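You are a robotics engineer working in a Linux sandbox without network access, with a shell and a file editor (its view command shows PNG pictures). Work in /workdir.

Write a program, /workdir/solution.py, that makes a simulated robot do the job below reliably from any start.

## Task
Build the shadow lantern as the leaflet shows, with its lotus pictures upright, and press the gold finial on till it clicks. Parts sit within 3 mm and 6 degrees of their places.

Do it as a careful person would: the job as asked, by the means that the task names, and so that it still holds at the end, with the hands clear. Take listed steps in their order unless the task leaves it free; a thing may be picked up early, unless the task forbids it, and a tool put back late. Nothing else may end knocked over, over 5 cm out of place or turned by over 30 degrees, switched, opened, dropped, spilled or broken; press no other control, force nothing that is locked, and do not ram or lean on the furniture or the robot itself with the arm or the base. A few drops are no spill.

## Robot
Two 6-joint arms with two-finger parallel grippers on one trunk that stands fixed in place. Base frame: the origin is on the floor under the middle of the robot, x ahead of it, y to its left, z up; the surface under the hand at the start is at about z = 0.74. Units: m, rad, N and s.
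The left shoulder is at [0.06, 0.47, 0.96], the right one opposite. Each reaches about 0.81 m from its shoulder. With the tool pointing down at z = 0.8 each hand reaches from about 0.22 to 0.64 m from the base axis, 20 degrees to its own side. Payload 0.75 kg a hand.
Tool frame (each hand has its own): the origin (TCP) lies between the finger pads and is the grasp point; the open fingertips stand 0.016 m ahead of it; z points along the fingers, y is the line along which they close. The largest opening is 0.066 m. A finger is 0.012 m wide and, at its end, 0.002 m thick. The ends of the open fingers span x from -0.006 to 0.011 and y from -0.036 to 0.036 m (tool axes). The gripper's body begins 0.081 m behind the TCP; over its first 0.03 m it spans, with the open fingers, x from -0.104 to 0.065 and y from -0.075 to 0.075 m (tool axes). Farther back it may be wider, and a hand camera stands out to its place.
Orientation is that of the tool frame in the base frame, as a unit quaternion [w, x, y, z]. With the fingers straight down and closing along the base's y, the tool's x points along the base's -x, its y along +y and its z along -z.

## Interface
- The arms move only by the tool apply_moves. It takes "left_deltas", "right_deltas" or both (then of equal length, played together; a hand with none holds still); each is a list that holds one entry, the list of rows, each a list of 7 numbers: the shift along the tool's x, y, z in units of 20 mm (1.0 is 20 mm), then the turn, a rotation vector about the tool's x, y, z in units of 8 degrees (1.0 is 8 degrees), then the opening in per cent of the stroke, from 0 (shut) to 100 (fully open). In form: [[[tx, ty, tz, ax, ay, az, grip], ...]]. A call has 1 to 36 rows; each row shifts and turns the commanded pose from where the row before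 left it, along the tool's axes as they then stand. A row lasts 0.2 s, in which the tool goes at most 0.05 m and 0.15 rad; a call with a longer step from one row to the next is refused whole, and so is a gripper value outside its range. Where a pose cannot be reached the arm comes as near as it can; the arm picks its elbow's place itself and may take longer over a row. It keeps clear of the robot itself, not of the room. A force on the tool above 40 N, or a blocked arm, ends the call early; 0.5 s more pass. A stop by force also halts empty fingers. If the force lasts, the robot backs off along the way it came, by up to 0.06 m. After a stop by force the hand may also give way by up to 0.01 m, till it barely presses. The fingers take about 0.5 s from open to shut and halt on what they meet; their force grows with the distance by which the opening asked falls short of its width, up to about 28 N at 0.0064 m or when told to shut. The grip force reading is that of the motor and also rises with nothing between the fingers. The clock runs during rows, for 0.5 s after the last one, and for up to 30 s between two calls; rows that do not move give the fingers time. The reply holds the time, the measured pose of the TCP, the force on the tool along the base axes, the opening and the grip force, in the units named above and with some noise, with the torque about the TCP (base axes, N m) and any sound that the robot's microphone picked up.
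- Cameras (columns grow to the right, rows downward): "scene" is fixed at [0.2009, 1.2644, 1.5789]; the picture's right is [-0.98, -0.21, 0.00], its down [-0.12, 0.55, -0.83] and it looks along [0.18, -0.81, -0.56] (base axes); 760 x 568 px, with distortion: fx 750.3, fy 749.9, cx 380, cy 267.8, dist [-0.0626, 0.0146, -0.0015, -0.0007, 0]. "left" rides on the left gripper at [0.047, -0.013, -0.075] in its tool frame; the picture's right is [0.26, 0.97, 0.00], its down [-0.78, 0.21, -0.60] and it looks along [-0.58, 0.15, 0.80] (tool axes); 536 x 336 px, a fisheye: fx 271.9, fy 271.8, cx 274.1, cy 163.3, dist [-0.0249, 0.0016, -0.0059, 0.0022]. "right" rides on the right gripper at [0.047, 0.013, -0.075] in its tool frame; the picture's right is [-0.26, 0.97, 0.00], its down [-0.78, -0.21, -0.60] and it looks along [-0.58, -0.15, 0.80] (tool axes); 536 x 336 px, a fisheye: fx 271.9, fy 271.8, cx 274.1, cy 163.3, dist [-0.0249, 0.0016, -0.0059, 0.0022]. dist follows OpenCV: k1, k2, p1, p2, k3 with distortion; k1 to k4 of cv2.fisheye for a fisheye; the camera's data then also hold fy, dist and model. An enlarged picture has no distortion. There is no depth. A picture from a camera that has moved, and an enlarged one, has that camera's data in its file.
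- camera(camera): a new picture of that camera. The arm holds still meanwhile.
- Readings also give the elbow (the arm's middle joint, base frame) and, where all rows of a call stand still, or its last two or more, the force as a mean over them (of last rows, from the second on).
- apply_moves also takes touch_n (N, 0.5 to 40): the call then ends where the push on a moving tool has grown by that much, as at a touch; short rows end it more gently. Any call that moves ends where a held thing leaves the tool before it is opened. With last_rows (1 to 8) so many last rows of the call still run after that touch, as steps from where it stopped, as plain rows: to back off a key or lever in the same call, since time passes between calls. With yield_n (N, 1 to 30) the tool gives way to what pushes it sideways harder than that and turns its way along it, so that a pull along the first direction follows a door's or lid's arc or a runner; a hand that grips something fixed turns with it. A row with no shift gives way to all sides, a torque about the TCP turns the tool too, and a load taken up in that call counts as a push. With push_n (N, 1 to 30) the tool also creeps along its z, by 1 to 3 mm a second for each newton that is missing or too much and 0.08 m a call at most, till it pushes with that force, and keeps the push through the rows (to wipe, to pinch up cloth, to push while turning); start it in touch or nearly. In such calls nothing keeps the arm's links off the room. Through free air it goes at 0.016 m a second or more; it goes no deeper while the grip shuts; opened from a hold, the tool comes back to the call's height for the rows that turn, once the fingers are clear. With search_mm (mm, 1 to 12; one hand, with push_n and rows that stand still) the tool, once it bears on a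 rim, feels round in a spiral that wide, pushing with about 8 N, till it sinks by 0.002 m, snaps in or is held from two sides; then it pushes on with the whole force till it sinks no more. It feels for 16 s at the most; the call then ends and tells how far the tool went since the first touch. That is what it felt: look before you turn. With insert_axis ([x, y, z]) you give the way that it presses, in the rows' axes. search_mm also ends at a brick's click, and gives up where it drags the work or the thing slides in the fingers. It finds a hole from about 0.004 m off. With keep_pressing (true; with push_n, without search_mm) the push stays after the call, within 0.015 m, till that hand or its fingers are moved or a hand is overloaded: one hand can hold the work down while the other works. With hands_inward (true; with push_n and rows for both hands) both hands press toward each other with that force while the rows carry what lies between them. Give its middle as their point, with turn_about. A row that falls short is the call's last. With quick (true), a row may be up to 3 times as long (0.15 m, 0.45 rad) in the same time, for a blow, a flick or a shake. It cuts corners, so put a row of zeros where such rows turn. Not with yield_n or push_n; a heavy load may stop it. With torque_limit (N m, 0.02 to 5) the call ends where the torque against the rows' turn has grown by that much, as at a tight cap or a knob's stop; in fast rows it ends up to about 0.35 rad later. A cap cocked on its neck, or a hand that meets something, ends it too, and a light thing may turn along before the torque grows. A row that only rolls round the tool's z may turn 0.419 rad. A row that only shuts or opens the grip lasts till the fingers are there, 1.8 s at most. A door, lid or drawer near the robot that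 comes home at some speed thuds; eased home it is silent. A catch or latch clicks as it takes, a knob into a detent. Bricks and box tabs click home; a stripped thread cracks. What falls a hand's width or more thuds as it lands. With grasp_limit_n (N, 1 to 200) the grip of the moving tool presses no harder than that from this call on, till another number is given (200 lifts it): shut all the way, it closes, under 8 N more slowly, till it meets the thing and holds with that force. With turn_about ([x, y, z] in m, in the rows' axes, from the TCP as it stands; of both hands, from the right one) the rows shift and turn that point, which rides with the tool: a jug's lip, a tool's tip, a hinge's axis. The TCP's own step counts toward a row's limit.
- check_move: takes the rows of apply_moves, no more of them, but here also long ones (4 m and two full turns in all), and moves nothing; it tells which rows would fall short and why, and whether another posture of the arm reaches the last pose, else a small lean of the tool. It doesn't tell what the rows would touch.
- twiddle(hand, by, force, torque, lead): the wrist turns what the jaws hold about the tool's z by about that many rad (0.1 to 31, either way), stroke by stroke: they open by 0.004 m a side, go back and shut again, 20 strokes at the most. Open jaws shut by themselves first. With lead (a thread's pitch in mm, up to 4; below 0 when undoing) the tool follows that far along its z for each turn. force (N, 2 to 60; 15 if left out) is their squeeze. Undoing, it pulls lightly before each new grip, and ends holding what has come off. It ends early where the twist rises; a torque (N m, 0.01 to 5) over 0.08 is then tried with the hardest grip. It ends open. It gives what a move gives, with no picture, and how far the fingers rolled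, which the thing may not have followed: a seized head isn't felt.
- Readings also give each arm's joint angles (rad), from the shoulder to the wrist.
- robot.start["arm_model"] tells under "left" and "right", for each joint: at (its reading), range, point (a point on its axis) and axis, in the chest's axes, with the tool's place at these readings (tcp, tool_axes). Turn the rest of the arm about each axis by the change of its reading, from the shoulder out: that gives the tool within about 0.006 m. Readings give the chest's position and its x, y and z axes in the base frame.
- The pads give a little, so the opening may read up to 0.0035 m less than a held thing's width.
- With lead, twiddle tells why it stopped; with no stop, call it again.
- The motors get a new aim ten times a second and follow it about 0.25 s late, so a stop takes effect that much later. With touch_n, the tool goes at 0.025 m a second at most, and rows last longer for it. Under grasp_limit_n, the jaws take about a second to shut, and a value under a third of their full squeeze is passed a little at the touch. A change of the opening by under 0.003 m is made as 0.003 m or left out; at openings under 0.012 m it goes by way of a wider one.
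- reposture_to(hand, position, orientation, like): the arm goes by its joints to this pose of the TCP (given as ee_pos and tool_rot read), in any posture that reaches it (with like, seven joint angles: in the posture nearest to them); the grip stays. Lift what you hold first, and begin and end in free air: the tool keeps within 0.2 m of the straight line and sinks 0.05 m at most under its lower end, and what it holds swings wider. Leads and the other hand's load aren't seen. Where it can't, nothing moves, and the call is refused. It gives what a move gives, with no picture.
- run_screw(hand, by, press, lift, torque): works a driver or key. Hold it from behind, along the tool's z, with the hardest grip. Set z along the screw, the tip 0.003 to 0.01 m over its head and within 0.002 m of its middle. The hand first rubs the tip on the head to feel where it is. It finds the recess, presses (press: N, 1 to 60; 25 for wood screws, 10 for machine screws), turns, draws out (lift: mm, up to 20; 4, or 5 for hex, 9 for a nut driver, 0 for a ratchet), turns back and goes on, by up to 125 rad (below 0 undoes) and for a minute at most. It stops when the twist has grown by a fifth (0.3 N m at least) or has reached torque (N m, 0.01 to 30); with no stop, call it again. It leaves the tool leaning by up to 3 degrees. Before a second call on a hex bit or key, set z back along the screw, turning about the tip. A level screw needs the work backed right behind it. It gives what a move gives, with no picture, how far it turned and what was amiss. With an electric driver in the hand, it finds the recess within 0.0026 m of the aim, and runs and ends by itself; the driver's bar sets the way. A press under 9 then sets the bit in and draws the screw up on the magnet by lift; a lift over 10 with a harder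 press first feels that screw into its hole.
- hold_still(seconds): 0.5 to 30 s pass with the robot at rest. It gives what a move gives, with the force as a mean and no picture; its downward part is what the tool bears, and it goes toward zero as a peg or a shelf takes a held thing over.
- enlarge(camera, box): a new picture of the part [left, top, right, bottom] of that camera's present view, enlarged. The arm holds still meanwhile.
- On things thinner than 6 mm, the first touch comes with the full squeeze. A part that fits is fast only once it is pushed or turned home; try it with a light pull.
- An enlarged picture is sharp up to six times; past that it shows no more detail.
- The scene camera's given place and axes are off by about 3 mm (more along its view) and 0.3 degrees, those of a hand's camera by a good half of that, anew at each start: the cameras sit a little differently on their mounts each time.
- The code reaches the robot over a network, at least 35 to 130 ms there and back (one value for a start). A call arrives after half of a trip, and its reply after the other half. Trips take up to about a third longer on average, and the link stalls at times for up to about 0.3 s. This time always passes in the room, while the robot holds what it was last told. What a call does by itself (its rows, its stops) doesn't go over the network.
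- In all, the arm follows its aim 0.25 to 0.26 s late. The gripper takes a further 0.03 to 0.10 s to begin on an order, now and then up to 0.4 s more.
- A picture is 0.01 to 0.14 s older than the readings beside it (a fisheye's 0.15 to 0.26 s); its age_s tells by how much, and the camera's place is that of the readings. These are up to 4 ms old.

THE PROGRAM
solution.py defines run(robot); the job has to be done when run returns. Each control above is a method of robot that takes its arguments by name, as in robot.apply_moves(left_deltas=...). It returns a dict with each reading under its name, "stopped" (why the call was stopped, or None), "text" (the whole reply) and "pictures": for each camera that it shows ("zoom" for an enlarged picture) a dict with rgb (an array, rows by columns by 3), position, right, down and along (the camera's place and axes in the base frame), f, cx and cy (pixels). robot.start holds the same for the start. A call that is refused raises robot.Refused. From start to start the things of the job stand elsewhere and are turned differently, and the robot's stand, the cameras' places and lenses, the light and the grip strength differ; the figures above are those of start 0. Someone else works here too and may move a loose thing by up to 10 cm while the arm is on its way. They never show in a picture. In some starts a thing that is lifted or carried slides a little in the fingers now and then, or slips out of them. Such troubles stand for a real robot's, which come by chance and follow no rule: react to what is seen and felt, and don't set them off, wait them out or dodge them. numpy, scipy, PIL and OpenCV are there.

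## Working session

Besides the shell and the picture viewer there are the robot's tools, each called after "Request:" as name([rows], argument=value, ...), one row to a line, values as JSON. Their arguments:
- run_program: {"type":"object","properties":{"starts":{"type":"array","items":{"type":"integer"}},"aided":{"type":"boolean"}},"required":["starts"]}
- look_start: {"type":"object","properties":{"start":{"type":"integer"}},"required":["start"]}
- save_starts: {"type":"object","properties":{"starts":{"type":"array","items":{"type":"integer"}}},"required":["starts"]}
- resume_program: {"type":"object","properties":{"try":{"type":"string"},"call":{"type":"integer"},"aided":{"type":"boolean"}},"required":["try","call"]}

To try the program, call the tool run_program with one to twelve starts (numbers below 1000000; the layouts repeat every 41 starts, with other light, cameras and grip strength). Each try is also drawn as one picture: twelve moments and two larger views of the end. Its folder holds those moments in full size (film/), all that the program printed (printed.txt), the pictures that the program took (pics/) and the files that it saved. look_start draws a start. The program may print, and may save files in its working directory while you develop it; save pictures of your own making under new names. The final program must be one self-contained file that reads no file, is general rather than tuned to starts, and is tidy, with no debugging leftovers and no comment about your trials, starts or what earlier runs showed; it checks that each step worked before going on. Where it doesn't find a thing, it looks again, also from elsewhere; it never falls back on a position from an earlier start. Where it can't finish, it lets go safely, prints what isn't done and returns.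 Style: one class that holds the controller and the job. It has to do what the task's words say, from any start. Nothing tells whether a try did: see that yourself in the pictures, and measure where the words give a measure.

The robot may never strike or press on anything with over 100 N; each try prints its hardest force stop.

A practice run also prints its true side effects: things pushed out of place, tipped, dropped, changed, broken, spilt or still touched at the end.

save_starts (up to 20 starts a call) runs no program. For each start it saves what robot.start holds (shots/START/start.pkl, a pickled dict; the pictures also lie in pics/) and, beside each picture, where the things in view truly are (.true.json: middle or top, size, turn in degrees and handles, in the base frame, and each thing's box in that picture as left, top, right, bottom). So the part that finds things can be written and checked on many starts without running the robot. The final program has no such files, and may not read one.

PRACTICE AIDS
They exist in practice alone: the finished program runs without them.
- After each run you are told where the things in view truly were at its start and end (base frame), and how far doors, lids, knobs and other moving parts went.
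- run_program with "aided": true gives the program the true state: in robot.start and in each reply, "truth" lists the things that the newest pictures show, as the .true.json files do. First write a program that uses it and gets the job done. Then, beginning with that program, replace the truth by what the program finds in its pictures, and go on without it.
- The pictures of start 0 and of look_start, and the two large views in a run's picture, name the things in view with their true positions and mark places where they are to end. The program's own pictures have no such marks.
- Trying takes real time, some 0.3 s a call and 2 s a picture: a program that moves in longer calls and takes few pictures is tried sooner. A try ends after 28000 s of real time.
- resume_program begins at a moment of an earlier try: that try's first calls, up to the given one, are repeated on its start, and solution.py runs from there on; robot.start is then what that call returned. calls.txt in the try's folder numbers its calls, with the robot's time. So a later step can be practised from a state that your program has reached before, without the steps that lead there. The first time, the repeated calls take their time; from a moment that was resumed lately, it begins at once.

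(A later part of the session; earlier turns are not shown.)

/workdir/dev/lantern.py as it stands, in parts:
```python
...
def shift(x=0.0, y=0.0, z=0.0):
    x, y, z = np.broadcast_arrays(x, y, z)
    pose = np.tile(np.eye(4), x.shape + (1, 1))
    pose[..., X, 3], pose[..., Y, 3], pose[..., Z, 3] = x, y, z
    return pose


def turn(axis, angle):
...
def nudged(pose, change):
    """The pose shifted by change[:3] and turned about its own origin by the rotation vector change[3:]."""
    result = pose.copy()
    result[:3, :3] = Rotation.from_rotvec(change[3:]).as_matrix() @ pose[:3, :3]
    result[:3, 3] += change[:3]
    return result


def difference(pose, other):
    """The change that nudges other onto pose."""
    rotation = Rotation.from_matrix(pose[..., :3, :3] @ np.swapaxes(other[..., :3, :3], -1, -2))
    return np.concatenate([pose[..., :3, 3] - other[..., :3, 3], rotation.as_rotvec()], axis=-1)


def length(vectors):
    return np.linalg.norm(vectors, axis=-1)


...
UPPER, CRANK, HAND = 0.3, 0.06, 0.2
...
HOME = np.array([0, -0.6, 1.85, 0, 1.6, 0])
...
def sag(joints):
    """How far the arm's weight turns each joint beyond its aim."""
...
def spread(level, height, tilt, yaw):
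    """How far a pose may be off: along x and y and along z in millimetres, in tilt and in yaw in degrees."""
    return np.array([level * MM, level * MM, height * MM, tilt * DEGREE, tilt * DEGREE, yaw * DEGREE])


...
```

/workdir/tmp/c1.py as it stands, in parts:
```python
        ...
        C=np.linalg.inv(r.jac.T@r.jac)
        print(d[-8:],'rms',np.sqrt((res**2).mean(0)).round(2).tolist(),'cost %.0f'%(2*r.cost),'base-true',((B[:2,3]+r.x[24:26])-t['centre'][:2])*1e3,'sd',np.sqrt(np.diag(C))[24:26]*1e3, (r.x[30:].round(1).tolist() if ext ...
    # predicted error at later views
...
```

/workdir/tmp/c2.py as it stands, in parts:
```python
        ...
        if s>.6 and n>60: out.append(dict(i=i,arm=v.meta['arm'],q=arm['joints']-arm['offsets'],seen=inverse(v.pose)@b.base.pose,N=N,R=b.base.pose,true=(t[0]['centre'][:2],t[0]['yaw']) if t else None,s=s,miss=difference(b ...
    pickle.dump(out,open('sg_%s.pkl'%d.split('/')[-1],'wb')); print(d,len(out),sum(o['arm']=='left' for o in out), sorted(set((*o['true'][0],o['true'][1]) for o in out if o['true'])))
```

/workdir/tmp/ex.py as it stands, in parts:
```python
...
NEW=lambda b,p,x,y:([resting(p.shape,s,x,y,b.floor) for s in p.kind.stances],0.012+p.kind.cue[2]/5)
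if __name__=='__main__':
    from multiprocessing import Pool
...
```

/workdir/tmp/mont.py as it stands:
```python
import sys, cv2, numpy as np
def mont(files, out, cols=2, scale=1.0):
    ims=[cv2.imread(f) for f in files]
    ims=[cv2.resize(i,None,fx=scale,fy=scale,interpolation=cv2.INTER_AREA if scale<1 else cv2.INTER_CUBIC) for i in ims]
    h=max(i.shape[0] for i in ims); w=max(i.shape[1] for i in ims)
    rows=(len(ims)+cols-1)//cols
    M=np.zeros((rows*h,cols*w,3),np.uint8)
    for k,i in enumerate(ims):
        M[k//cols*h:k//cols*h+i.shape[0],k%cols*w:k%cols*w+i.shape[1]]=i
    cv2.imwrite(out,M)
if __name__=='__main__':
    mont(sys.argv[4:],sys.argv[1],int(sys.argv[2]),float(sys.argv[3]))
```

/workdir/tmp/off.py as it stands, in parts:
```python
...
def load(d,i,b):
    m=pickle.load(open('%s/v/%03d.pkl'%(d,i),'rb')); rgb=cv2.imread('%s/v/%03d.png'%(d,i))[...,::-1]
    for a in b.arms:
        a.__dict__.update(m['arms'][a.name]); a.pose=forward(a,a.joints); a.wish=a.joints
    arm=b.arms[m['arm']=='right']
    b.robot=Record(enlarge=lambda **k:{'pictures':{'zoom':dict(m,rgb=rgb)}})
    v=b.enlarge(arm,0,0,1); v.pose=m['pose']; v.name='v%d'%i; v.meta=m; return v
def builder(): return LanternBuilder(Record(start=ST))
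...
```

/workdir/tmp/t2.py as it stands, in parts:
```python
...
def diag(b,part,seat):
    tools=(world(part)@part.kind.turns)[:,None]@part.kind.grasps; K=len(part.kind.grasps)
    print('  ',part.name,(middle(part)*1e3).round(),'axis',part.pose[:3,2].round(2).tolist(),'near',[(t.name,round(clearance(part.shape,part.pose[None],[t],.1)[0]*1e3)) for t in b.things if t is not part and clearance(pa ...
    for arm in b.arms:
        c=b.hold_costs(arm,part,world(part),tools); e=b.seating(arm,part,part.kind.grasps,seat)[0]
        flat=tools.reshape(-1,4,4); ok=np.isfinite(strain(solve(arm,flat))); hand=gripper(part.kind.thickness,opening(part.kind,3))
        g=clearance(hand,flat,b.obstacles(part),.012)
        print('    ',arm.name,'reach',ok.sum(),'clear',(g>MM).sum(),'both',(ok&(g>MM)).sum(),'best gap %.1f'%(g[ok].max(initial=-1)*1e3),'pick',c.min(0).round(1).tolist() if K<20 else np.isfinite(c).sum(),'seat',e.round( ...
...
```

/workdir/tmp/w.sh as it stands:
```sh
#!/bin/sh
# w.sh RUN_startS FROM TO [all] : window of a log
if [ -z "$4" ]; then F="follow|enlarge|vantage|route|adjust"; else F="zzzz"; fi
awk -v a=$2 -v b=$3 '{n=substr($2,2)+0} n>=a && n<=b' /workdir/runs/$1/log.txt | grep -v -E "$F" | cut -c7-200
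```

```bash
cd /workdir/tmp && cat > c3.py <<'EOF'
from off import *
TERMS=dict(off=(6,.04),mount=(6,spread(2,2,.2,.2)),sh=(3,.006),tilt=(2,.01),link=(4,.003),scale=(6,.01),sag=(6,1.),ecc=(12,.01),lat=(4,.003),twist=(4,.01),foc=(1,.01))
def cam(arm,q,p):
    g=lambda k:p.get(k,np.zeros(TERMS[k][0]))
    s=np.array([sag(x) for x in q]) if 'sag' in p else 0
    q=q+g('off')+g('scale')*(q-HOME)+s*g('sag')+np.sin(q)*g('ecc')[:6]+np.cos(q)*g('ecc')[6:]; q=q.T
    l=g('link'); a=g('lat'); w=g('twist')
    T=shift(*(arm.shoulder+g('sh')))@turn(X,g('tilt')[0])@turn(Y,g('tilt')[1])@turn(Z,q[0])@shift(a[0],a[1])@turn(X,w[0])@turn(Y,q[1])@shift(CRANK,0,UPPER+l[0])@turn(X,w[1])@turn(Y,q[2])@shift(a[2])@turn(X,w[2])@turn(Z,q[3])@shift(a[3],0,UPPER+l[1])@turn(X,w[3])@turn(Y,q[4])@turn(Z,q[5])@shift(z=HAND)
    return T
def run(d,names,train=None,verbose=False):
    S=pickle.load(open('sg_%s.pkl'%d,'rb')); _,mounts,B,tr=pickle.load(open('/workdir/runs/%s/sight.pkl'%d,'rb')); b=builder()
    t0=S[0]['true']; S=[s for s in S if s['true'] and length(np.subtract(s['true'][0],t0[0]))<.0011 and s['s']>.7]
    pri=np.concatenate([np.broadcast_to(TERMS[k][1],TERMS[k][0]) for k in names]*2+[spread(200,.01,.001,30)]); n=(len(pri)-6)//2
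    W=np.array([np.linalg.cholesky(np.linalg.inv(np.linalg.inv(s['N']+1e-3*np.eye(6))+np.diag(spread(.25,.25,.05,.05)**2))).T for s in S])
    def unpack(v):
        p={};i=0
        for k in names: p[k]=v[i:i+TERMS[k][0]]; i+=TERMS[k][0]
        return p
    def raw(v):
        out=np.zeros((len(S),6))
        for k,arm in enumerate(b.arms):
            p=unpack(v[k*n:k*n+n]); idx=[i for i,s in enumerate(S) if s['arm']==arm.name]
            seen=np.array([S[i]['seen'] for i in idx])
            if 'foc' in p: seen=seen.copy(); seen[:,2,3]*=1+p['foc'][0]
            out[idx]=difference(cam(arm,np.array([S[i]['q'] for i in idx]),p)@nudged(mounts[k],p['mount'])@seen,nudged(B,v[-6:]))
        return out
    use=np.array([train is None or s['i']<train for s in S])
    f=lambda v:np.concatenate([v/pri,np.einsum('nij,nj->ni',W,raw(v))[use].ravel()])
    r=least_squares(f,np.zeros(len(pri)),x_scale=pri); r=least_squares(f,r.x,x_scale=pri,loss='soft_l1',f_scale=2)
    res=np.einsum('nij,nj->ni',W,raw(r.x)); R=raw(r.x)*1e3
    print(d[4:],'+'.join(names[2:]).ljust(22),'n',len(S),'cost %4.0f'%(2*r.cost),'med mm %.2f'%np.median(length(R[:,:3])),'90%% %.2f'%np.percentile(length(R[:,:3]),90),'base-true',((B[:2,3]+r.x[-6:-4])-t0[0])*1e3)
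    if verbose:
        for k in range(2): print('    ',{a:(x*(1 if a=='sag' else 1e3)).round(1).tolist() for a,x in unpack(r.x[k*n:k*n+n]).items()})
if __name__=='__main__':
  for d in ['032_start5','032_start9','032_start6']:
    for extra in [],['sh'],['sh','tilt'],['link'],['scale'],['sag'],['ecc'],['lat'],['twist'],['foc'],['sh','tilt','link','lat','twist','sag','scale']:
        run(d,['off','mount']+extra)
EOF
time python3 c3.py
```

```text
start5                        n 43 cost  450 med mm 0.76 90% 2.02 base-true [12. -3.]
start5 sh                     n 43 cost  380 med mm 0.73 90% 1.96 base-true [10.1 -2.3]
start5 sh+tilt                n 43 cost  227 med mm 0.60 90% 1.60 base-true [ 9.6 -2.9]
start5 link                   n 43 cost  393 med mm 0.73 90% 1.98 base-true [11.1 -1.8]
start5 scale                  n 43 cost  370 med mm 0.75 90% 2.01 base-true [10.  -3.3]
start5 sag                    n 43 cost  410 med mm 0.73 90% 2.38 base-true [11.3 -2.6]
start5 ecc                    n 43 cost  351 med mm 0.67 90% 1.71 base-true [10.4 -3.3]
start5 lat                    n 43 cost  378 med mm 0.93 90% 2.23 base-true [12.1 -2.7]
start5 twist                  n 43 cost  355 med mm 0.87 90% 2.27 base-true [12.3 -3. ]
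start5 foc                    n 43 cost  445 med mm 0.76 90% 2.13 base-true [12.  -2.9]
start5 sh+tilt+link+lat+twist+sag+scale n 43 cost  172 med mm 0.55 90% 1.52 base-true [ 9.5 -3. ]
start9                        n 19 cost  105 med mm 0.44 90% 1.23 base-true [ 3.1 -8.9]
start9 sh                     n 19 cost   89 med mm 0.47 90% 1.31 base-true [ 1.8 -7.9]
start9 sh+tilt                n 19 cost   53 med mm 0.39 90% 0.64 base-true [ 1.9 -8.4]
start9 link                   n 19 cost   87 med mm 0.36 90% 0.79 base-true [ 2.1 -7. ]
start9 scale                  n 19 cost   72 med mm 0.43 90% 0.87 base-true [ 3.4 -9.4]
start9 sag                    n 19 cost   83 med mm 0.42 90% 1.04 base-true [ 3.1 -8.7]
start9 ecc                    n 19 cost   66 med mm 0.34 90% 0.96 base-true [ 3.3 -9.7]
start9 lat                    n 19 cost   72 med mm 0.48 90% 1.02 base-true [ 2.5 -7.4]
start9 twist                  n 19 cost   69 med mm 0.45 90% 1.10 base-true [ 4. -8.]
start9 foc                    n 19 cost  103 med mm 0.42 90% 1.12 base-true [ 3.1 -8.9]
start9 sh+tilt+link+lat+twist+sag+scale n 19 cost   24 med mm 0.18 90% 0.38 base-true [ 1.9 -5.2]
start6                        n 55 cost  262 med mm 0.68 90% 1.28 base-true [ 6.7 -2. ]
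start6 sh                     n 55 cost  230 med mm 0.64 90% 2.06 base-true [ 6.2 -1.3]
start6 sh+tilt                n 55 cost  142 med mm 0.62 90% 1.90 base-true [ 6.2 -0.4]
start6 link                   n 55 cost  259 med mm 0.66 90% 1.35 base-true [ 6.7 -1.8]
start6 scale                  n 55 cost  213 med mm 0.60 90% 1.66 base-true [ 6.5 -2. ]
start6 sag                    n 55 cost  206 med mm 0.58 90% 1.49 base-true [ 6.2 -1.8]
start6 ecc                    n 55 cost  200 med mm 0.64 90% 1.77 base-true [ 6.5 -1.8]
start6 lat                    n 55 cost  230 med mm 0.75 90% 1.51 base-true [ 6.3 -2.3]
start6 twist                  n 55 cost  215 med mm 0.64 90% 1.65 base-true [ 6.5 -2. ]
start6 foc                    n 55 cost  239 med mm 0.76 90% 1.45 base-true [ 6.7 -1.9]
start6 sh+tilt+link+lat+twist+sag+scale n 55 cost  114 med mm 0.48 90% 1.73 base-true [ 6.  -0.9]
real	0m10.327s
user	0m18.995s
sys	0m0.064s
```

```bash
cd /workdir/tmp && cat > c4.py <<'EOF'
from c3 import *
for d in ['032_start5','032_start9','032_start6','032_start2','032_start4','032_start11']:
    run(d,['off','mount']); run(d,['off','mount','tilt']); run(d,['off','mount','sh','tilt'],verbose=True)
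EOF
python3 c4.py | sed "s/'mount[^]]*\]//"
```

```text
start5                        n 43 cost  450 med mm 0.76 90% 2.02 base-true [12. -3.]
start5 tilt                   n 43 cost  303 med mm 0.63 90% 1.84 base-true [10.7 -2.5]
start5 sh+tilt                n 43 cost  227 med mm 0.60 90% 1.60 base-true [ 9.6 -2.9]
     {'off': [4.8, -1.8, -5.7, -41.0, -57.1, -4.4], , 'sh': [-0.4, 2.7, -0.2], 'tilt': [-2.0, 4.0]}
     {'off': [-29.2, -8.6, -0.6, 58.4, -14.6, 10.9], , 'sh': [0.4, -2.7, 0.7], 'tilt': [3.1, 9.2]}
start9                        n 19 cost  105 med mm 0.44 90% 1.23 base-true [ 3.1 -8.9]
start9 tilt                   n 19 cost   64 med mm 0.36 90% 0.69 base-true [ 2.7 -9.4]
start9 sh+tilt                n 19 cost   53 med mm 0.39 90% 0.64 base-true [ 1.9 -8.4]
     {'off': [-20.8, 9.8, -17.1, 1.3, -20.7, 0.4], , 'sh': [-0.7, 1.4, -1.0], 'tilt': [-1.2, 1.2]}
     {'off': [-14.5, -6.0, -2.1, -9.9, 52.4, -15.3], , 'sh': [0.7, -1.4, -0.1], 'tilt': [-1.0, 10.3]}
start6                        n 55 cost  262 med mm 0.68 90% 1.28 base-true [ 6.7 -2. ]
start6 tilt                   n 55 cost  146 med mm 0.64 90% 1.80 base-true [ 6.2 -0.5]
start6 sh+tilt                n 55 cost  142 med mm 0.62 90% 1.90 base-true [ 6.2 -0.4]
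     {'off': [-19.0, -8.1, 2.9, 43.7, -47.5, 41.3], , 'sh': [-0.2, -0.3, -0.6], 'tilt': [1.1, 6.8]}
     {'off': [-6.0, 10.4, 0.4, 3.7, -17.4, 10.7], , 'sh': [0.2, 0.3, 0.1], 'tilt': [1.7, -8.2]}
start2                        n 53 cost  212 med mm 0.71 90% 2.32 base-true [-0.4 -5.6]
start2 tilt                   n 53 cost  185 med mm 0.71 90% 2.11 base-true [-0.5 -5.8]
start2 sh+tilt                n 53 cost  170 med mm 0.70 90% 2.60 base-true [-0.3 -4.5]
     {'off': [-7.5, -1.3, 1.0, 0.7, -20.2, -54.2], , 'sh': [-1.3, -1.1, -0.2], 'tilt': [2.0, 0.1]}
     {'off': [9.6, 5.5, -8.0, -52.2, 35.1, -9.2], , 'sh': [1.3, 1.1, -0.1], 'tilt': [-5.4, -1.4]}
start4                        n 27 cost   96 med mm 0.42 90% 0.93 base-true [ 0.1 -3.9]
start4 tilt                   n 27 cost   81 med mm 0.45 90% 0.97 base-true [ 0.1 -4.4]
start4 sh+tilt                n 27 cost   80 med mm 0.45 90% 0.94 base-true [ 0.3 -4.9]
     {'off': [11.5, 0.7, 5.9, -50.6, -15.6, -28.0], , 'sh': [0.5, -0.3, 0.0], 'tilt': [-2.2, -3.8]}
     {'off': [6.2, -7.3, 14.7, -39.1, -7.2, 5.1], , 'sh': [-0.6, 0.3, 0.6], 'tilt': [-3.0, 0.3]}
start11                        n 38 cost  151 med mm 0.56 90% 2.23 base-true [1.9 1.1]
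start11 tilt                   n 38 cost  143 med mm 0.56 90% 2.17 base-true [1.  1.6]
start11 sh+tilt                n 38 cost  132 med mm 0.55 90% 2.09 base-true [0.4 0.4]
     {'off': [12.3, -5.7, -0.7, -40.1, 6.5, 25.1], , 'sh': [1.4, 0.8, -4.4], 'tilt': [-0.5, 0.5]}
     {'off': [-2.5, -1.0, 0.8, 7.5, -10.9, 3.5], , 'sh': [-1.4, -0.8, -0.2], 'tilt': [1.1, 0.9]}
```

```bash
cd /workdir/tmp && cat > c4.py <<'EOF'
import c3
from c3 import *
TERMS['sh']=(3,.002); TERMS['tilt']=(2,.005); TERMS['link']=(4,.0015); TERMS['scale']=(6,.004); TERMS['sag']=(6,.3);TERMS['lat']=(4,.001); TERMS['twist']=(4,.002)
for d in ['032_start5','032_start9','032_start6','032_start2','032_start4','032_start11']:
    for tr in 16,None:
        run(d,['off','mount'],tr); run(d,['off','mount','sh','tilt'],tr); run(d,['off','mount','sh','tilt','link','scale','sag','lat','twist'],tr)
EOF
python3 c4.py | cut -c1-110
```

```text
start5                        n 43 cost   75 med mm 1.11 90% 2.18 base-true [12.1 -3.3]
start5 sh+tilt                n 43 cost   39 med mm 0.90 90% 1.78 base-true [ 9.2 -3.2]
start5 sh+tilt+link+scale+sag+lat+twist n 43 cost   29 med mm 0.86 90% 2.10 base-true [ 8.1 -3.7]
start5                        n 43 cost  450 med mm 0.76 90% 2.02 base-true [12. -3.]
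start5 sh+tilt                n 43 cost  233 med mm 0.60 90% 1.60 base-true [ 9.7 -3.1]
start5 sh+tilt+link+scale+sag+lat+twist n 43 cost  189 med mm 0.59 90% 1.44 base-true [ 9.8 -3. ]
start9                        n 19 cost   20 med mm 0.32 90% 1.99 base-true [ 3.5 -9.2]
start9 sh+tilt                n 19 cost   14 med mm 0.28 90% 1.24 base-true [ 3.1 -9.6]
start9 sh+tilt+link+scale+sag+lat+twist n 19 cost   12 med mm 0.27 90% 1.38 base-true [ 2.6 -8.8]
start9                        n 19 cost  105 med mm 0.44 90% 1.23 base-true [ 3.1 -8.9]
start9 sh+tilt                n 19 cost   57 med mm 0.40 90% 0.66 base-true [ 2.1 -9. ]
start9 sh+tilt+link+scale+sag+lat+twist n 19 cost   32 med mm 0.24 90% 0.46 base-true [ 2.1 -7.2]
start6                        n 55 cost   29 med mm 0.99 90% 2.61 base-true [8.4 0.3]
start6 sh+tilt                n 55 cost   16 med mm 0.81 90% 2.21 base-true [ 7.8 -0.1]
start6 sh+tilt+link+scale+sag+lat+twist n 55 cost   13 med mm 1.02 90% 2.19 base-true [ 8.1 -0.3]
start6                        n 55 cost  262 med mm 0.68 90% 1.28 base-true [ 6.7 -2. ]
start6 sh+tilt                n 55 cost  146 med mm 0.61 90% 1.91 base-true [ 6.2 -0.6]
start6 sh+tilt+link+scale+sag+lat+twist n 55 cost  124 med mm 0.49 90% 1.75 base-true [ 6.1 -1. ]
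start2                        n 53 cost   32 med mm 0.87 90% 2.86 base-true [-0.5 -5. ]
start2 sh+tilt                n 53 cost   26 med mm 0.81 90% 2.84 base-true [ 0.2 -5.7]
start2 sh+tilt+link+scale+sag+lat+twist n 53 cost   19 med mm 0.98 90% 2.59 base-true [ 0.5 -7. ]
start2                        n 53 cost  212 med mm 0.71 90% 2.32 base-true [-0.4 -5.6]
start2 sh+tilt                n 53 cost  172 med mm 0.69 90% 2.58 base-true [-0.2 -5.5]
start2 sh+tilt+link+scale+sag+lat+twist n 53 cost  129 med mm 0.48 90% 2.35 base-true [-0.  -6.7]
start4                        n 27 cost   21 med mm 0.48 90% 1.48 base-true [-0.9 -4.9]
start4 sh+tilt                n 27 cost   20 med mm 0.53 90% 1.49 base-true [-1.3 -5. ]
start4 sh+tilt+link+scale+sag+lat+twist n 27 cost   16 med mm 0.63 90% 1.67 base-true [-1.1 -5.8]
start4                        n 27 cost   96 med mm 0.42 90% 0.93 base-true [ 0.1 -3.9]
start4 sh+tilt                n 27 cost   81 med mm 0.45 90% 0.95 base-true [ 0.2 -4.4]
start4 sh+tilt+link+scale+sag+lat+twist n 27 cost   62 med mm 0.30 90% 0.83 base-true [ 0.2 -4.7]
start11                        n 38 cost   24 med mm 0.63 90% 2.03 base-true [2.2 1.1]
start11 sh+tilt                n 38 cost   17 med mm 0.72 90% 2.28 base-true [2.  0.3]
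start11 sh+tilt+link+scale+sag+lat+twist n 38 cost   11 med mm 0.95 90% 2.00 base-true [ 1.4 -0.3]
start11                        n 38 cost  151 med mm 0.56 90% 2.23 base-true [1.9 1.1]
start11 sh+tilt                n 38 cost  135 med mm 0.55 90% 2.14 base-true [0.6 1.3]
start11 sh+tilt+link+scale+sag+lat+twist n 38 cost  109 med mm 0.47 90% 1.63 base-true [1.4 0.2]
```

```bash
cd /workdir && grep -E "agree (tea light 2|base)" runs/032_start5/log.txt | sed -n 1,24p | cut -c7-80 | tr '\n' ';'; python3 tmp/mont.py tmp/m.png 1 0.75 runs/032_start5/o/v078_tealight2_\<* runs/032_start5/o/v78_tealight2_\<* 2>/dev/null; ls runs/032_start5/o | grep "tealight2_<"
```

```text
#169     agree base 0.67 ['v78', 'v79'];#178     agree base 0.86 ['v80', 'v81'];#206     agree tea light 2 0.65 ['v87', 'v88', 'v89'];#206     agree base 0.90 ['v87', 'v88', 'v89'];#215     agree tea light 2 0.66 ['v90', 'v91'];#215     agree base 0.82 ['v90', 'v91'];#221     agree tea light 2 0.63 ['v92', 'v93', 'v94'];#221     agree base 0.93 ['v92', 'v93', 'v94'];#227     agree tea light 2 0.63 ['v95', 'v96', 'v97'];#227     agree base 0.85 ['v95', 'v96', 'v97'];#233     agree tea light 2 0.64 ['v98', 'v99'];#233     agree base 0.79 ['v98', 'v99'];#239     agree tea light 2 0.78 ['v100', 'v101', 'v102'];#239     agree base 0.84 ['v100', 'v101', 'v102'];#245     agree tea light 2 0.60 ['v103', 'v104', 'v105'];#245     agree base 0.87 ['v103', 'v104', 'v105'];#251     agree tea light 2 0.63 ['v106', 'v107'];#251     agree base 0.78 ['v106', 'v107'];#268     agree tea light 2 0.82 ['v110', 'v111', 'v112'];#268     agree base 0.87 ['v110', 'v111', 'v112'];#274     agree tea light 2 0.70 ['v113', 'v114', 'v115'];#274     agree base 0.91 ['v113', 'v114', 'v115'];#281     agree tea light 2 0.73 ['v116', 'v117'];#281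     agree base 0.74 ['v116', 'v117'];v102_tealight2_<genexpr>.jpg
v105_tealight2_<genexpr>.jpg
v107_tealight2_<genexpr>.jpg
v112_tealight2_<genexpr>.jpg
v115_tealight2_<genexpr>.jpg
v117_tealight2_<genexpr>.jpg
v89_tealight2_<genexpr>.jpg
v91_tealight2_<genexpr>.jpg
v94_tealight2_<genexpr>.jpg
v97_tealight2_<genexpr>.jpg
v99_tealight2_<genexpr>.jpg
```

```bash
cd /workdir && python3 - <<'EOF'
import cv2,numpy as np
r=lambda n:cv2.imread('runs/032_start5/o/v%d_tealight2_<genexpr>.jpg'%n)
a=r(97); b=np.hstack([r(99),r(91)[:,:536]]); cv2.imwrite('tmp/m.png',np.vstack([a,b]))
EOF
```

```text
(no output)
```

View /workdir/tmp/m.png

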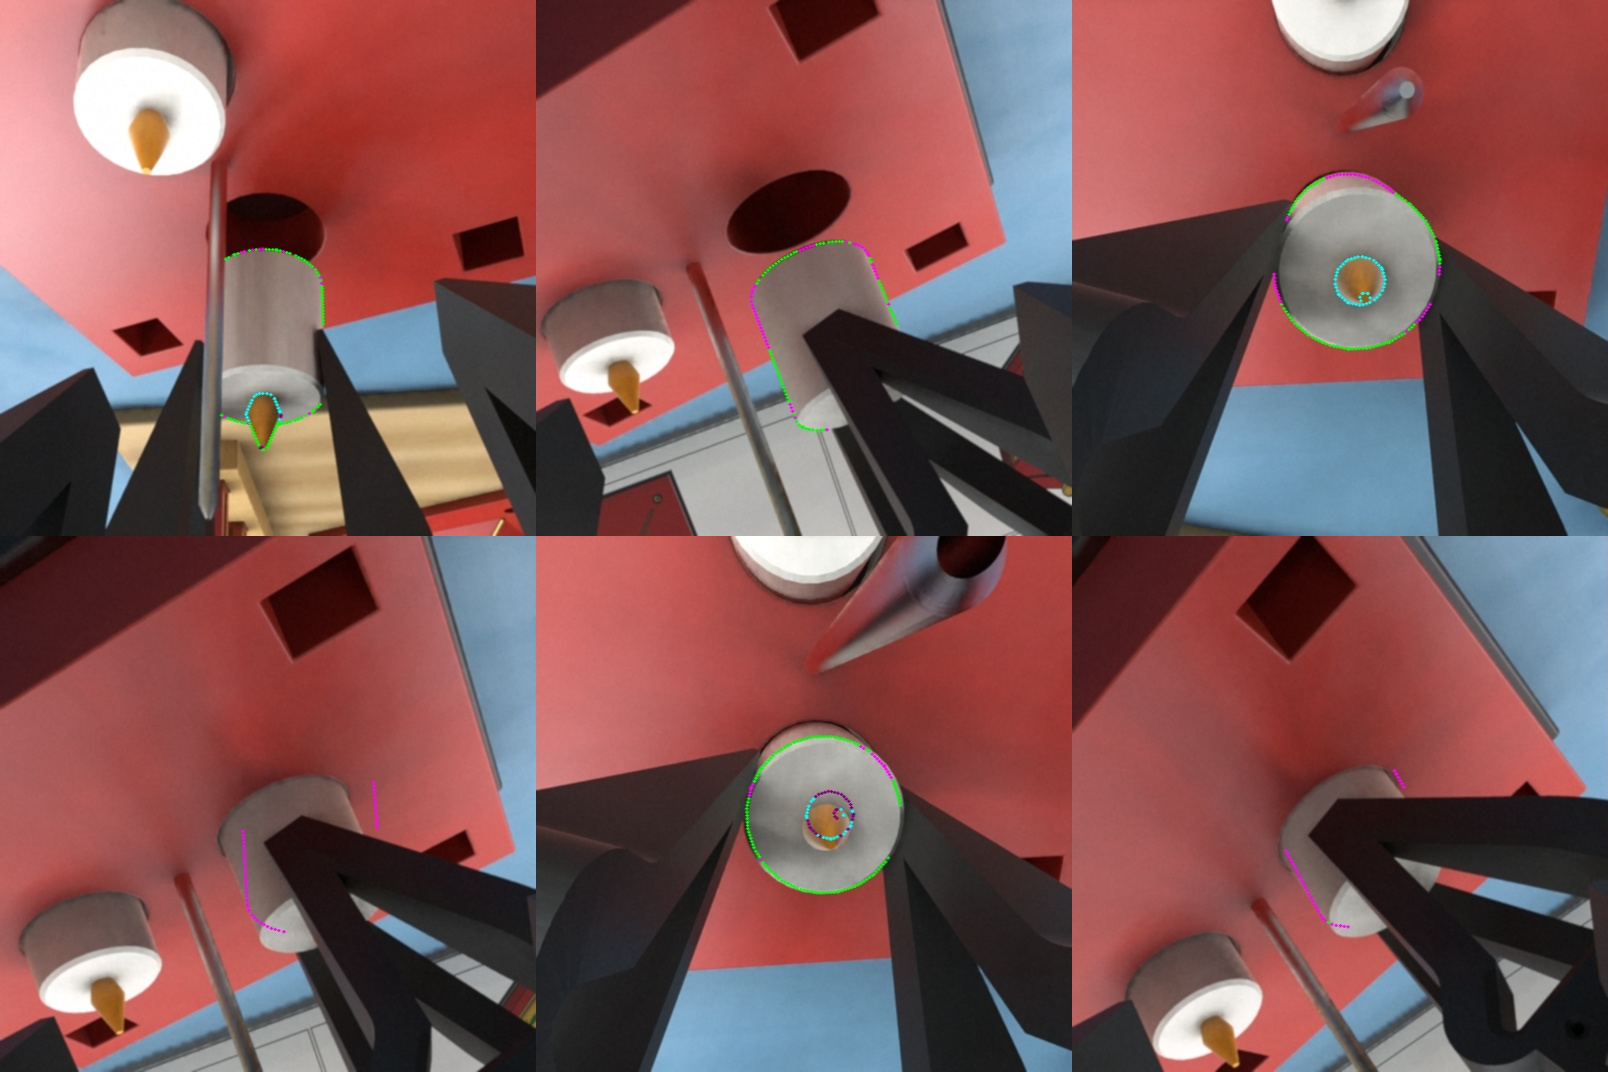

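```bash
cd /workdir && python3 tmp/mont.py tmp/m.png 1 1 runs/032_start2/o/v181_base_\<* runs/032_start4/o/v194_base_\<*
```

```text
(no output)
```

View /workdir/tmp/m.png

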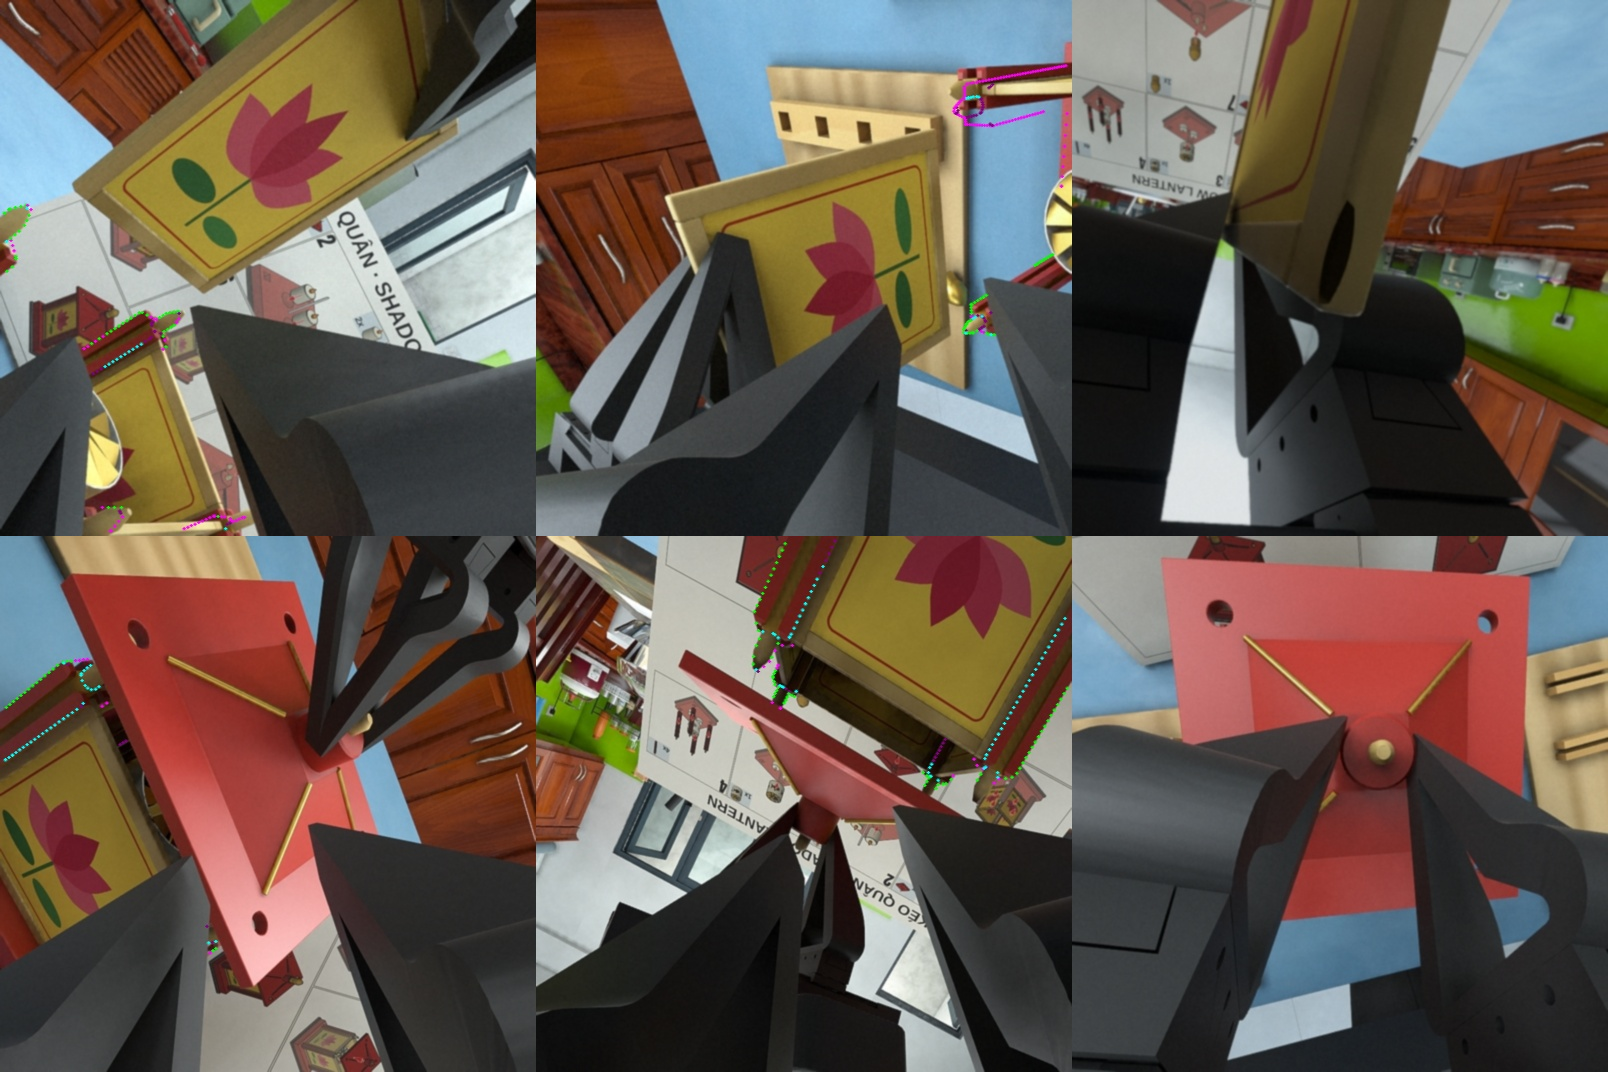

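```bash
cd /workdir && grep -h -E "check_seat post" runs/032_*/log.txt | sed 's/.*TRUEREL//' | cut -c1-70 | awk '{printf "%s | ", $0} NR%2==0{print ""}'; grep -h -E "check_seat (roof|finial|drum)" runs/032_*/log.txt | sed 's/.*check_seat//' | cut -c1-100
```

```text
[-55.   55.2  85. ] mine-true [2.3 1.  0. ] tilt 0  | [55.2 55.  85. ] mine-true [2.1 0.9 0. ] tilt 0  | 
[-55.2 -55.   85. ] mine-true [ 2.3 -0.5  0. ] tilt 0  | [ 54.9 -54.2  85. ] mine-true [ 1.9 -0.6  0. ] tilt 0  | 
[55.2 55.  85. ] mine-true [-0.7 -4.3 -0. ] tilt 0  | [-54.9  54.2  85. ] mine-true [ 0.9 -4.3 -0. ] tilt 0  | 
[ 54.9 -54.2  85. ] mine-true [-2.1 -3.9 -0. ] tilt 0  | [-55.2 -55.   85. ] mine-true [-0.2 -4.4 -0. ] tilt 0  | 
[-55.1  54.7  85. ] mine-true [ 0.1 -3.6 -0. ] tilt 0  | [54.7 55.1 85. ] mine-true [ 0.  -3.7 -0. ] tilt 0  | 
[ 54.2 -55.8  85. ] mine-true [ 0.  -4.6  0. ] tilt 0  | [-54.7 -55.1  85. ] mine-true [ 0.2 -3.  -0. ] tilt 0  | 
[54.6 55.5 85. ] mine-true [10.7 -3.2  0. ] tilt 0  | [ 55.5 -54.6  85. ] mine-true [10.2 -2.2  0. ] tilt 0  | 
[-54.2  55.3  85. ] mine-true [ 9.8 -2.8  0. ] tilt 0  | [-54.6 -55.5  85. ] mine-true [10.6 -1.7  0. ] tilt 0  | 
[55. 55. 85.] mine-true [ -0.8 -10.2   0. ] tilt 0  | [-55.  54.  85.] mine-true [  3.5 -10.3   0. ] tilt 0  | 
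[ 55. -55.  85.] mine-true [ 1.4 -9.2 -0. ] tilt 0  | [-54. -55.  85.] mine-true [ 2.9 -7.9 -0. ] tilt 0  | 
 drum 1 drum -> True TRUEREL[ 0.  0. 94.] mine-true [1.9 0.4 0. ] tilt 0 
 roof 1 roof -> True TRUEREL[  1.    0.1 174. ] mine-true [2.4 0.4 0.6] tilt 0 
 finial 1 finial -> True TRUEREL[  1.    0.1 209. ] mine-true [2.8 0.3 0.1] tilt 0 
 drum 1 drum -> True TRUEREL[ 0.  0. 94.] mine-true [-0.7 -4.9 -0. ] tilt 0 
 roof 1 roof -> True TRUEREL[ -0.9  -1.1 174. ] mine-true [-0.2 -4.7  0.5] tilt 0 
 finial 1 finial -> True TRUEREL[ -0.9  -1.1 209. ] mine-true [-0.5 -4.3  0.2] tilt 0 
 drum 1 drum -> True TRUEREL[ 0.  0. 94.] mine-true [-0.4 -3.4  0. ] tilt 0 
 roof 1 roof -> True TRUEREL[  0.   0. 174.] mine-true [-0.6 -4.1  0.6] tilt 0 
 finial 1 finial -> True TRUEREL[  0.   0. 209.] mine-true [-1.  -4.3  0.1] tilt 0 
 drum 1 drum -> True TRUEREL[ 0.3  1.  94. ] mine-true [10.6 -3.7  0. ] tilt 0 
 roof 1 roof -> True TRUEREL[  1.2   0.7 174. ] mine-true [10.1 -2.8 -0.1] tilt 0 
 finial 1 finial -> True TRUEREL[  1.   -0.3 209. ] mine-true [10.  -3.4 -0.4] tilt 0 
 drum 1 drum -> True TRUEREL[ 0.  0. 94.] mine-true [ 2.5 -9.   0. ] tilt 0 
 roof 1 roof -> True TRUEREL[  2.  -1. 174.] mine-true [ 1.9 -8.7  0. ] tilt 0 
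 finial 1 finial -> True TRUEREL[  1.   1. 209.] mine-true [-2.2 -9.  -0.7] tilt 0 
```

```bash
cd /workdir && tmp/w.sh 032_start2 540 568 all | grep -v -E "enlarge|vantage|route|locate|agree" | cut -c1-170; python3 - <<'EOF'
import pickle
for i in (168,170,172,175,178,181,185,190):
    m=pickle.load(open('/workdir/runs/032_start2/v/%03d.pkl'%i,'rb')); print(i,m['call'],[(t['name'][-5:],t['centre'],t['tilt'],t['yaw']) for t in m['truth'] if ('post' in t['name'] or 'panel' in t['name']) and 'board' not in t['name'] and t['centre'][1]>-.05 and (t['tilt'] or t['centre'][2]>.83)])
EOF
```

```text
#540   follow left a(19, 6) -> None dq [ 6.5  0.1  9.3  9.1 -6.   9.2] e [ 2.1  3.  -2.4] w 3.1 F [ 3.2 -4.7 -1.3] +-+++- 
#541   follow left [[-0.98, 0.31, 1.57, 1.14, 0.86, -1.54]] -> None dq [ 6.7 -0.9  7.3  3.1  4.5  7.9] e [ 1.9  3.1 -1.9] w 3.1 F [ 0.9 -1.   2. ] ++++-- 
#542     follow right a(15, 6) -> None dq [  4.7  -3.7   6.8 -12.2   5.7 -16.6] e [0.5 1.4 3.5] w 20.1 F [-5.9 -4.8 -1.2] ++-+-- 
#545     follow right a(41, 6) -> None dq [-1.8  2.5 21.3 -7.3 -2.4 21.7] e [1.1 2.7 4. ] w 20.1 F [ 1.  -5.5  1. ] ++---- 
#547   sight_load left panel -> True inhand [111.1   1.4  38.9] ax[-49.4  -0.3] rel [  2.    4.  147.9] ax[ 0.  -0.3] base [446.9  45.4 740. ]  yaw -93.10 mine-true [ 1.1
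#548    follow left a(6, 6) -> None dq [ 0.4 -0.3  8.4 10.7  2.4 11.8] e [-0.4  0.7 -1.8] w 3.1 F [ 0.6 -0.1  2. ] -+++-- 
#549    follow left a(6, 6) -> None dq [-0.5 -0.4  0.8 -8.8  5.5 -8.1] e [-0.6 -0.7 -1.2] w 3.1 F [ 1.1 -1.2  2.1] -+++-- 
#550    follow left a(6, 6) -> None dq [-1.4 -2.3  2.7  1.   1.6  2.1] e [0.2 0.8 0.3] w 3.1 F [-0.3  0.3  2.1] -+++-- 
#550   settle left T[ 472.4   98.1 1022.8] -> None miss [0.2 0.6 0.3] 
#551    follow left a(2, 6) -> None dq [-1.   0.3 -1.5 -3.3 -2.8 -3.8] e [0.3 0.7 0. ] w 3.1 F [-0.5 -0.6  2.4] -+++-- 
#552    follow left a(2, 6) -> None dq [ 0.5 -1.4 -1.4 -5.3 -1.8 -6.2] e [-0.4  0.   0.6] w 3.1 F [ 0.7 -0.6  1.7] -+++-- 
#553    follow left a(2, 6) -> None dq [ 0.7 -0.7  7.4 12.1  5.9  7.8] e [-0.4 -0.3 -1. ] w 3.1 F [ 0.9 -1.2  2.4] -+++-- 
#554    follow left a(2, 6) -> None dq [1.5 0.5 3.5 7.5 1.1 8.6] e [-0.5 -0.4 -0.7] w 3.1 F [ 0.8 -0.3  1.8] -+++-- 
#555    follow left a(2, 6) -> None dq [ 1.6  0.9 -0.7  3.6 -0.3  3.2] e [-0.2 -0.8  0.2] w 3.1 F [ 1.3 -0.6  1.6] -+++-- 
#556    follow left [[-0.98, 0.36, 1.66, 1.25, 0.8, -1.71]] -> None dq [ 1.4 -1.2 -0.5  1.6 -0.7  0.5] e [-0.3 -0.5  1. ] w 3.1 F [ 0.  -1.7  2.1] -+++-- 
#556   lower left T[472.4  98.1 989.8] -> True  
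#558   sight_load left panel -> True inhand [112.3   1.6  40. ] ax[-51.1  -0.1] rel [  0.2  -0.1 105.4] ax[3.4 0.2] base [446.9  45.2 740. ]  yaw -93.25 mine-true [ 4.7 -
#559    follow left a(4, 6) -> None dq [-1.3  1.  -2.8 -5.2  1.6 -2.1] e [ 0.6  0.5 -0.1] w 3.1 F [0.7 0.8 1.2] -++++- 
#560    follow left a(4, 6) -> None dq [-0.1  1.4 -2.2 -4.2 -6.3 -2.4] e [ 0.3  0.9 -0.1] w 3.1 F [-0.3 -1.2  1.6] -+++-- 
#561    follow left a(4, 6) -> None dq [-0.3  1.2  0.5 -1.3  1.6  1.1] e [-0.1  0.  -1.1] w 3.1 F [ 0.4 -0.1  1.7] -+++-- 
#562    follow left a(4, 6) -> None dq [ 0.7 -1.1 -2.8 -5.3 -1.7 -3.6] e [-0.1 -0.3  1.1] w 3.1 F [ 0.3 -0.4  1.8] -+++-- 
#563    follow left a(3, 6) -> None dq [-0.  -1.3  4.3 10.4  2.4  5.9] e [-0.2 -0.2  0.2] w 3.1 F [-0.4 -0.4  2. ] -+++-- 
#564    follow left a(3, 6) -> None dq [ 0.7 -0.6  0.3 -1.  -1.9 -2.7] e [-0.2  0.2  0.3] w 3.1 F [0.4 0.2 2.5] -+++-- 
#565    follow left a(3, 6) -> None dq [ 0.5 -1.   1.8 -0.1 -0.7 -2.9] e [-0.4  0.3 -0. ] w 3.1 F [ 0.  -0.7  1.6] -+++-- 
#565   lower left T[464.8  97.6 909.5] -> True  
#567   sight_load left panel -> True inhand [128.    0.4  23.8] ax[-55.4   0.9] rel [-23.1  -0.3  16.3] ax[12.   0.8] base [447.3  45.  740. ]  yaw -94.00 mine-true [ -4.
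#568   follow left a(18, 6) -> None dq [-0.   0.2 -7.6 -3.3  2.5 -5.2] e [-0.7  1.9 -3. ] w 3.1 F [ 0.5  0.7 -2.5] ---+++ 
168 547 [('panel', [0.451, 0.108, 0.975], 0, -3.0)]
170 558 [(' post', [0.504, 0.101, 0.826], 1, -92.0), ('panel', [0.449, 0.104, 0.934], 0, -4.0)]
172 567 [(' post', [0.391, 0.108, 0.826], 3, -93.0), ('panel', [0.445, 0.104, 0.852], 4, -4.0)]
175 573 [(' post', [0.501, -0.008, 0.826], 2, -3.0), (' post', [0.508, 0.102, 0.826], 3, -93.0), ('panel', [0.453, 0.104, 0.991], 16, -4.0), ('panel', [0.504, 0.047, 0.827], 2, -94.0)]
178 580 [(' post', [0.501, -0.008, 0.826], 2, -3.0), (' post', [0.508, 0.102, 0.826], 3, -93.0), ('panel', [0.451, 0.105, 0.983], 0, -4.0), ('panel', [0.504, 0.047, 0.827], 2, -94.0)]
181 586 [(' post', [0.501, -0.008, 0.826], 2, -3.0), (' post', [0.508, 0.102, 0.826], 3, -93.0), ('panel', [0.449, 0.104, 0.976], 0, -4.0), ('panel', [0.504, 0.047, 0.827], 2, -94.0)]
185 603 [(' post', [0.501, -0.008, 0.826], 2, -3.0), (' post', [0.508, 0.102, 0.826], 3, -93.0), ('panel', [0.449, 0.107, 0.973], 1, -3.0), ('panel', [0.504, 0.047, 0.827], 2, -94.0)]
190 624 [(' post', [0.501, -0.008, 0.826], 1, -3.0), (' post', [0.508, 0.102, 0.826], 3, -93.0), (' post', [0.393, 0.107, 0.826], 1, -93.0), ('panel', [0.449, 0.104, 0.851], 2, -3.0), ('panel', [0.504, 0.047, 0.827], 2, -94.0)]
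```

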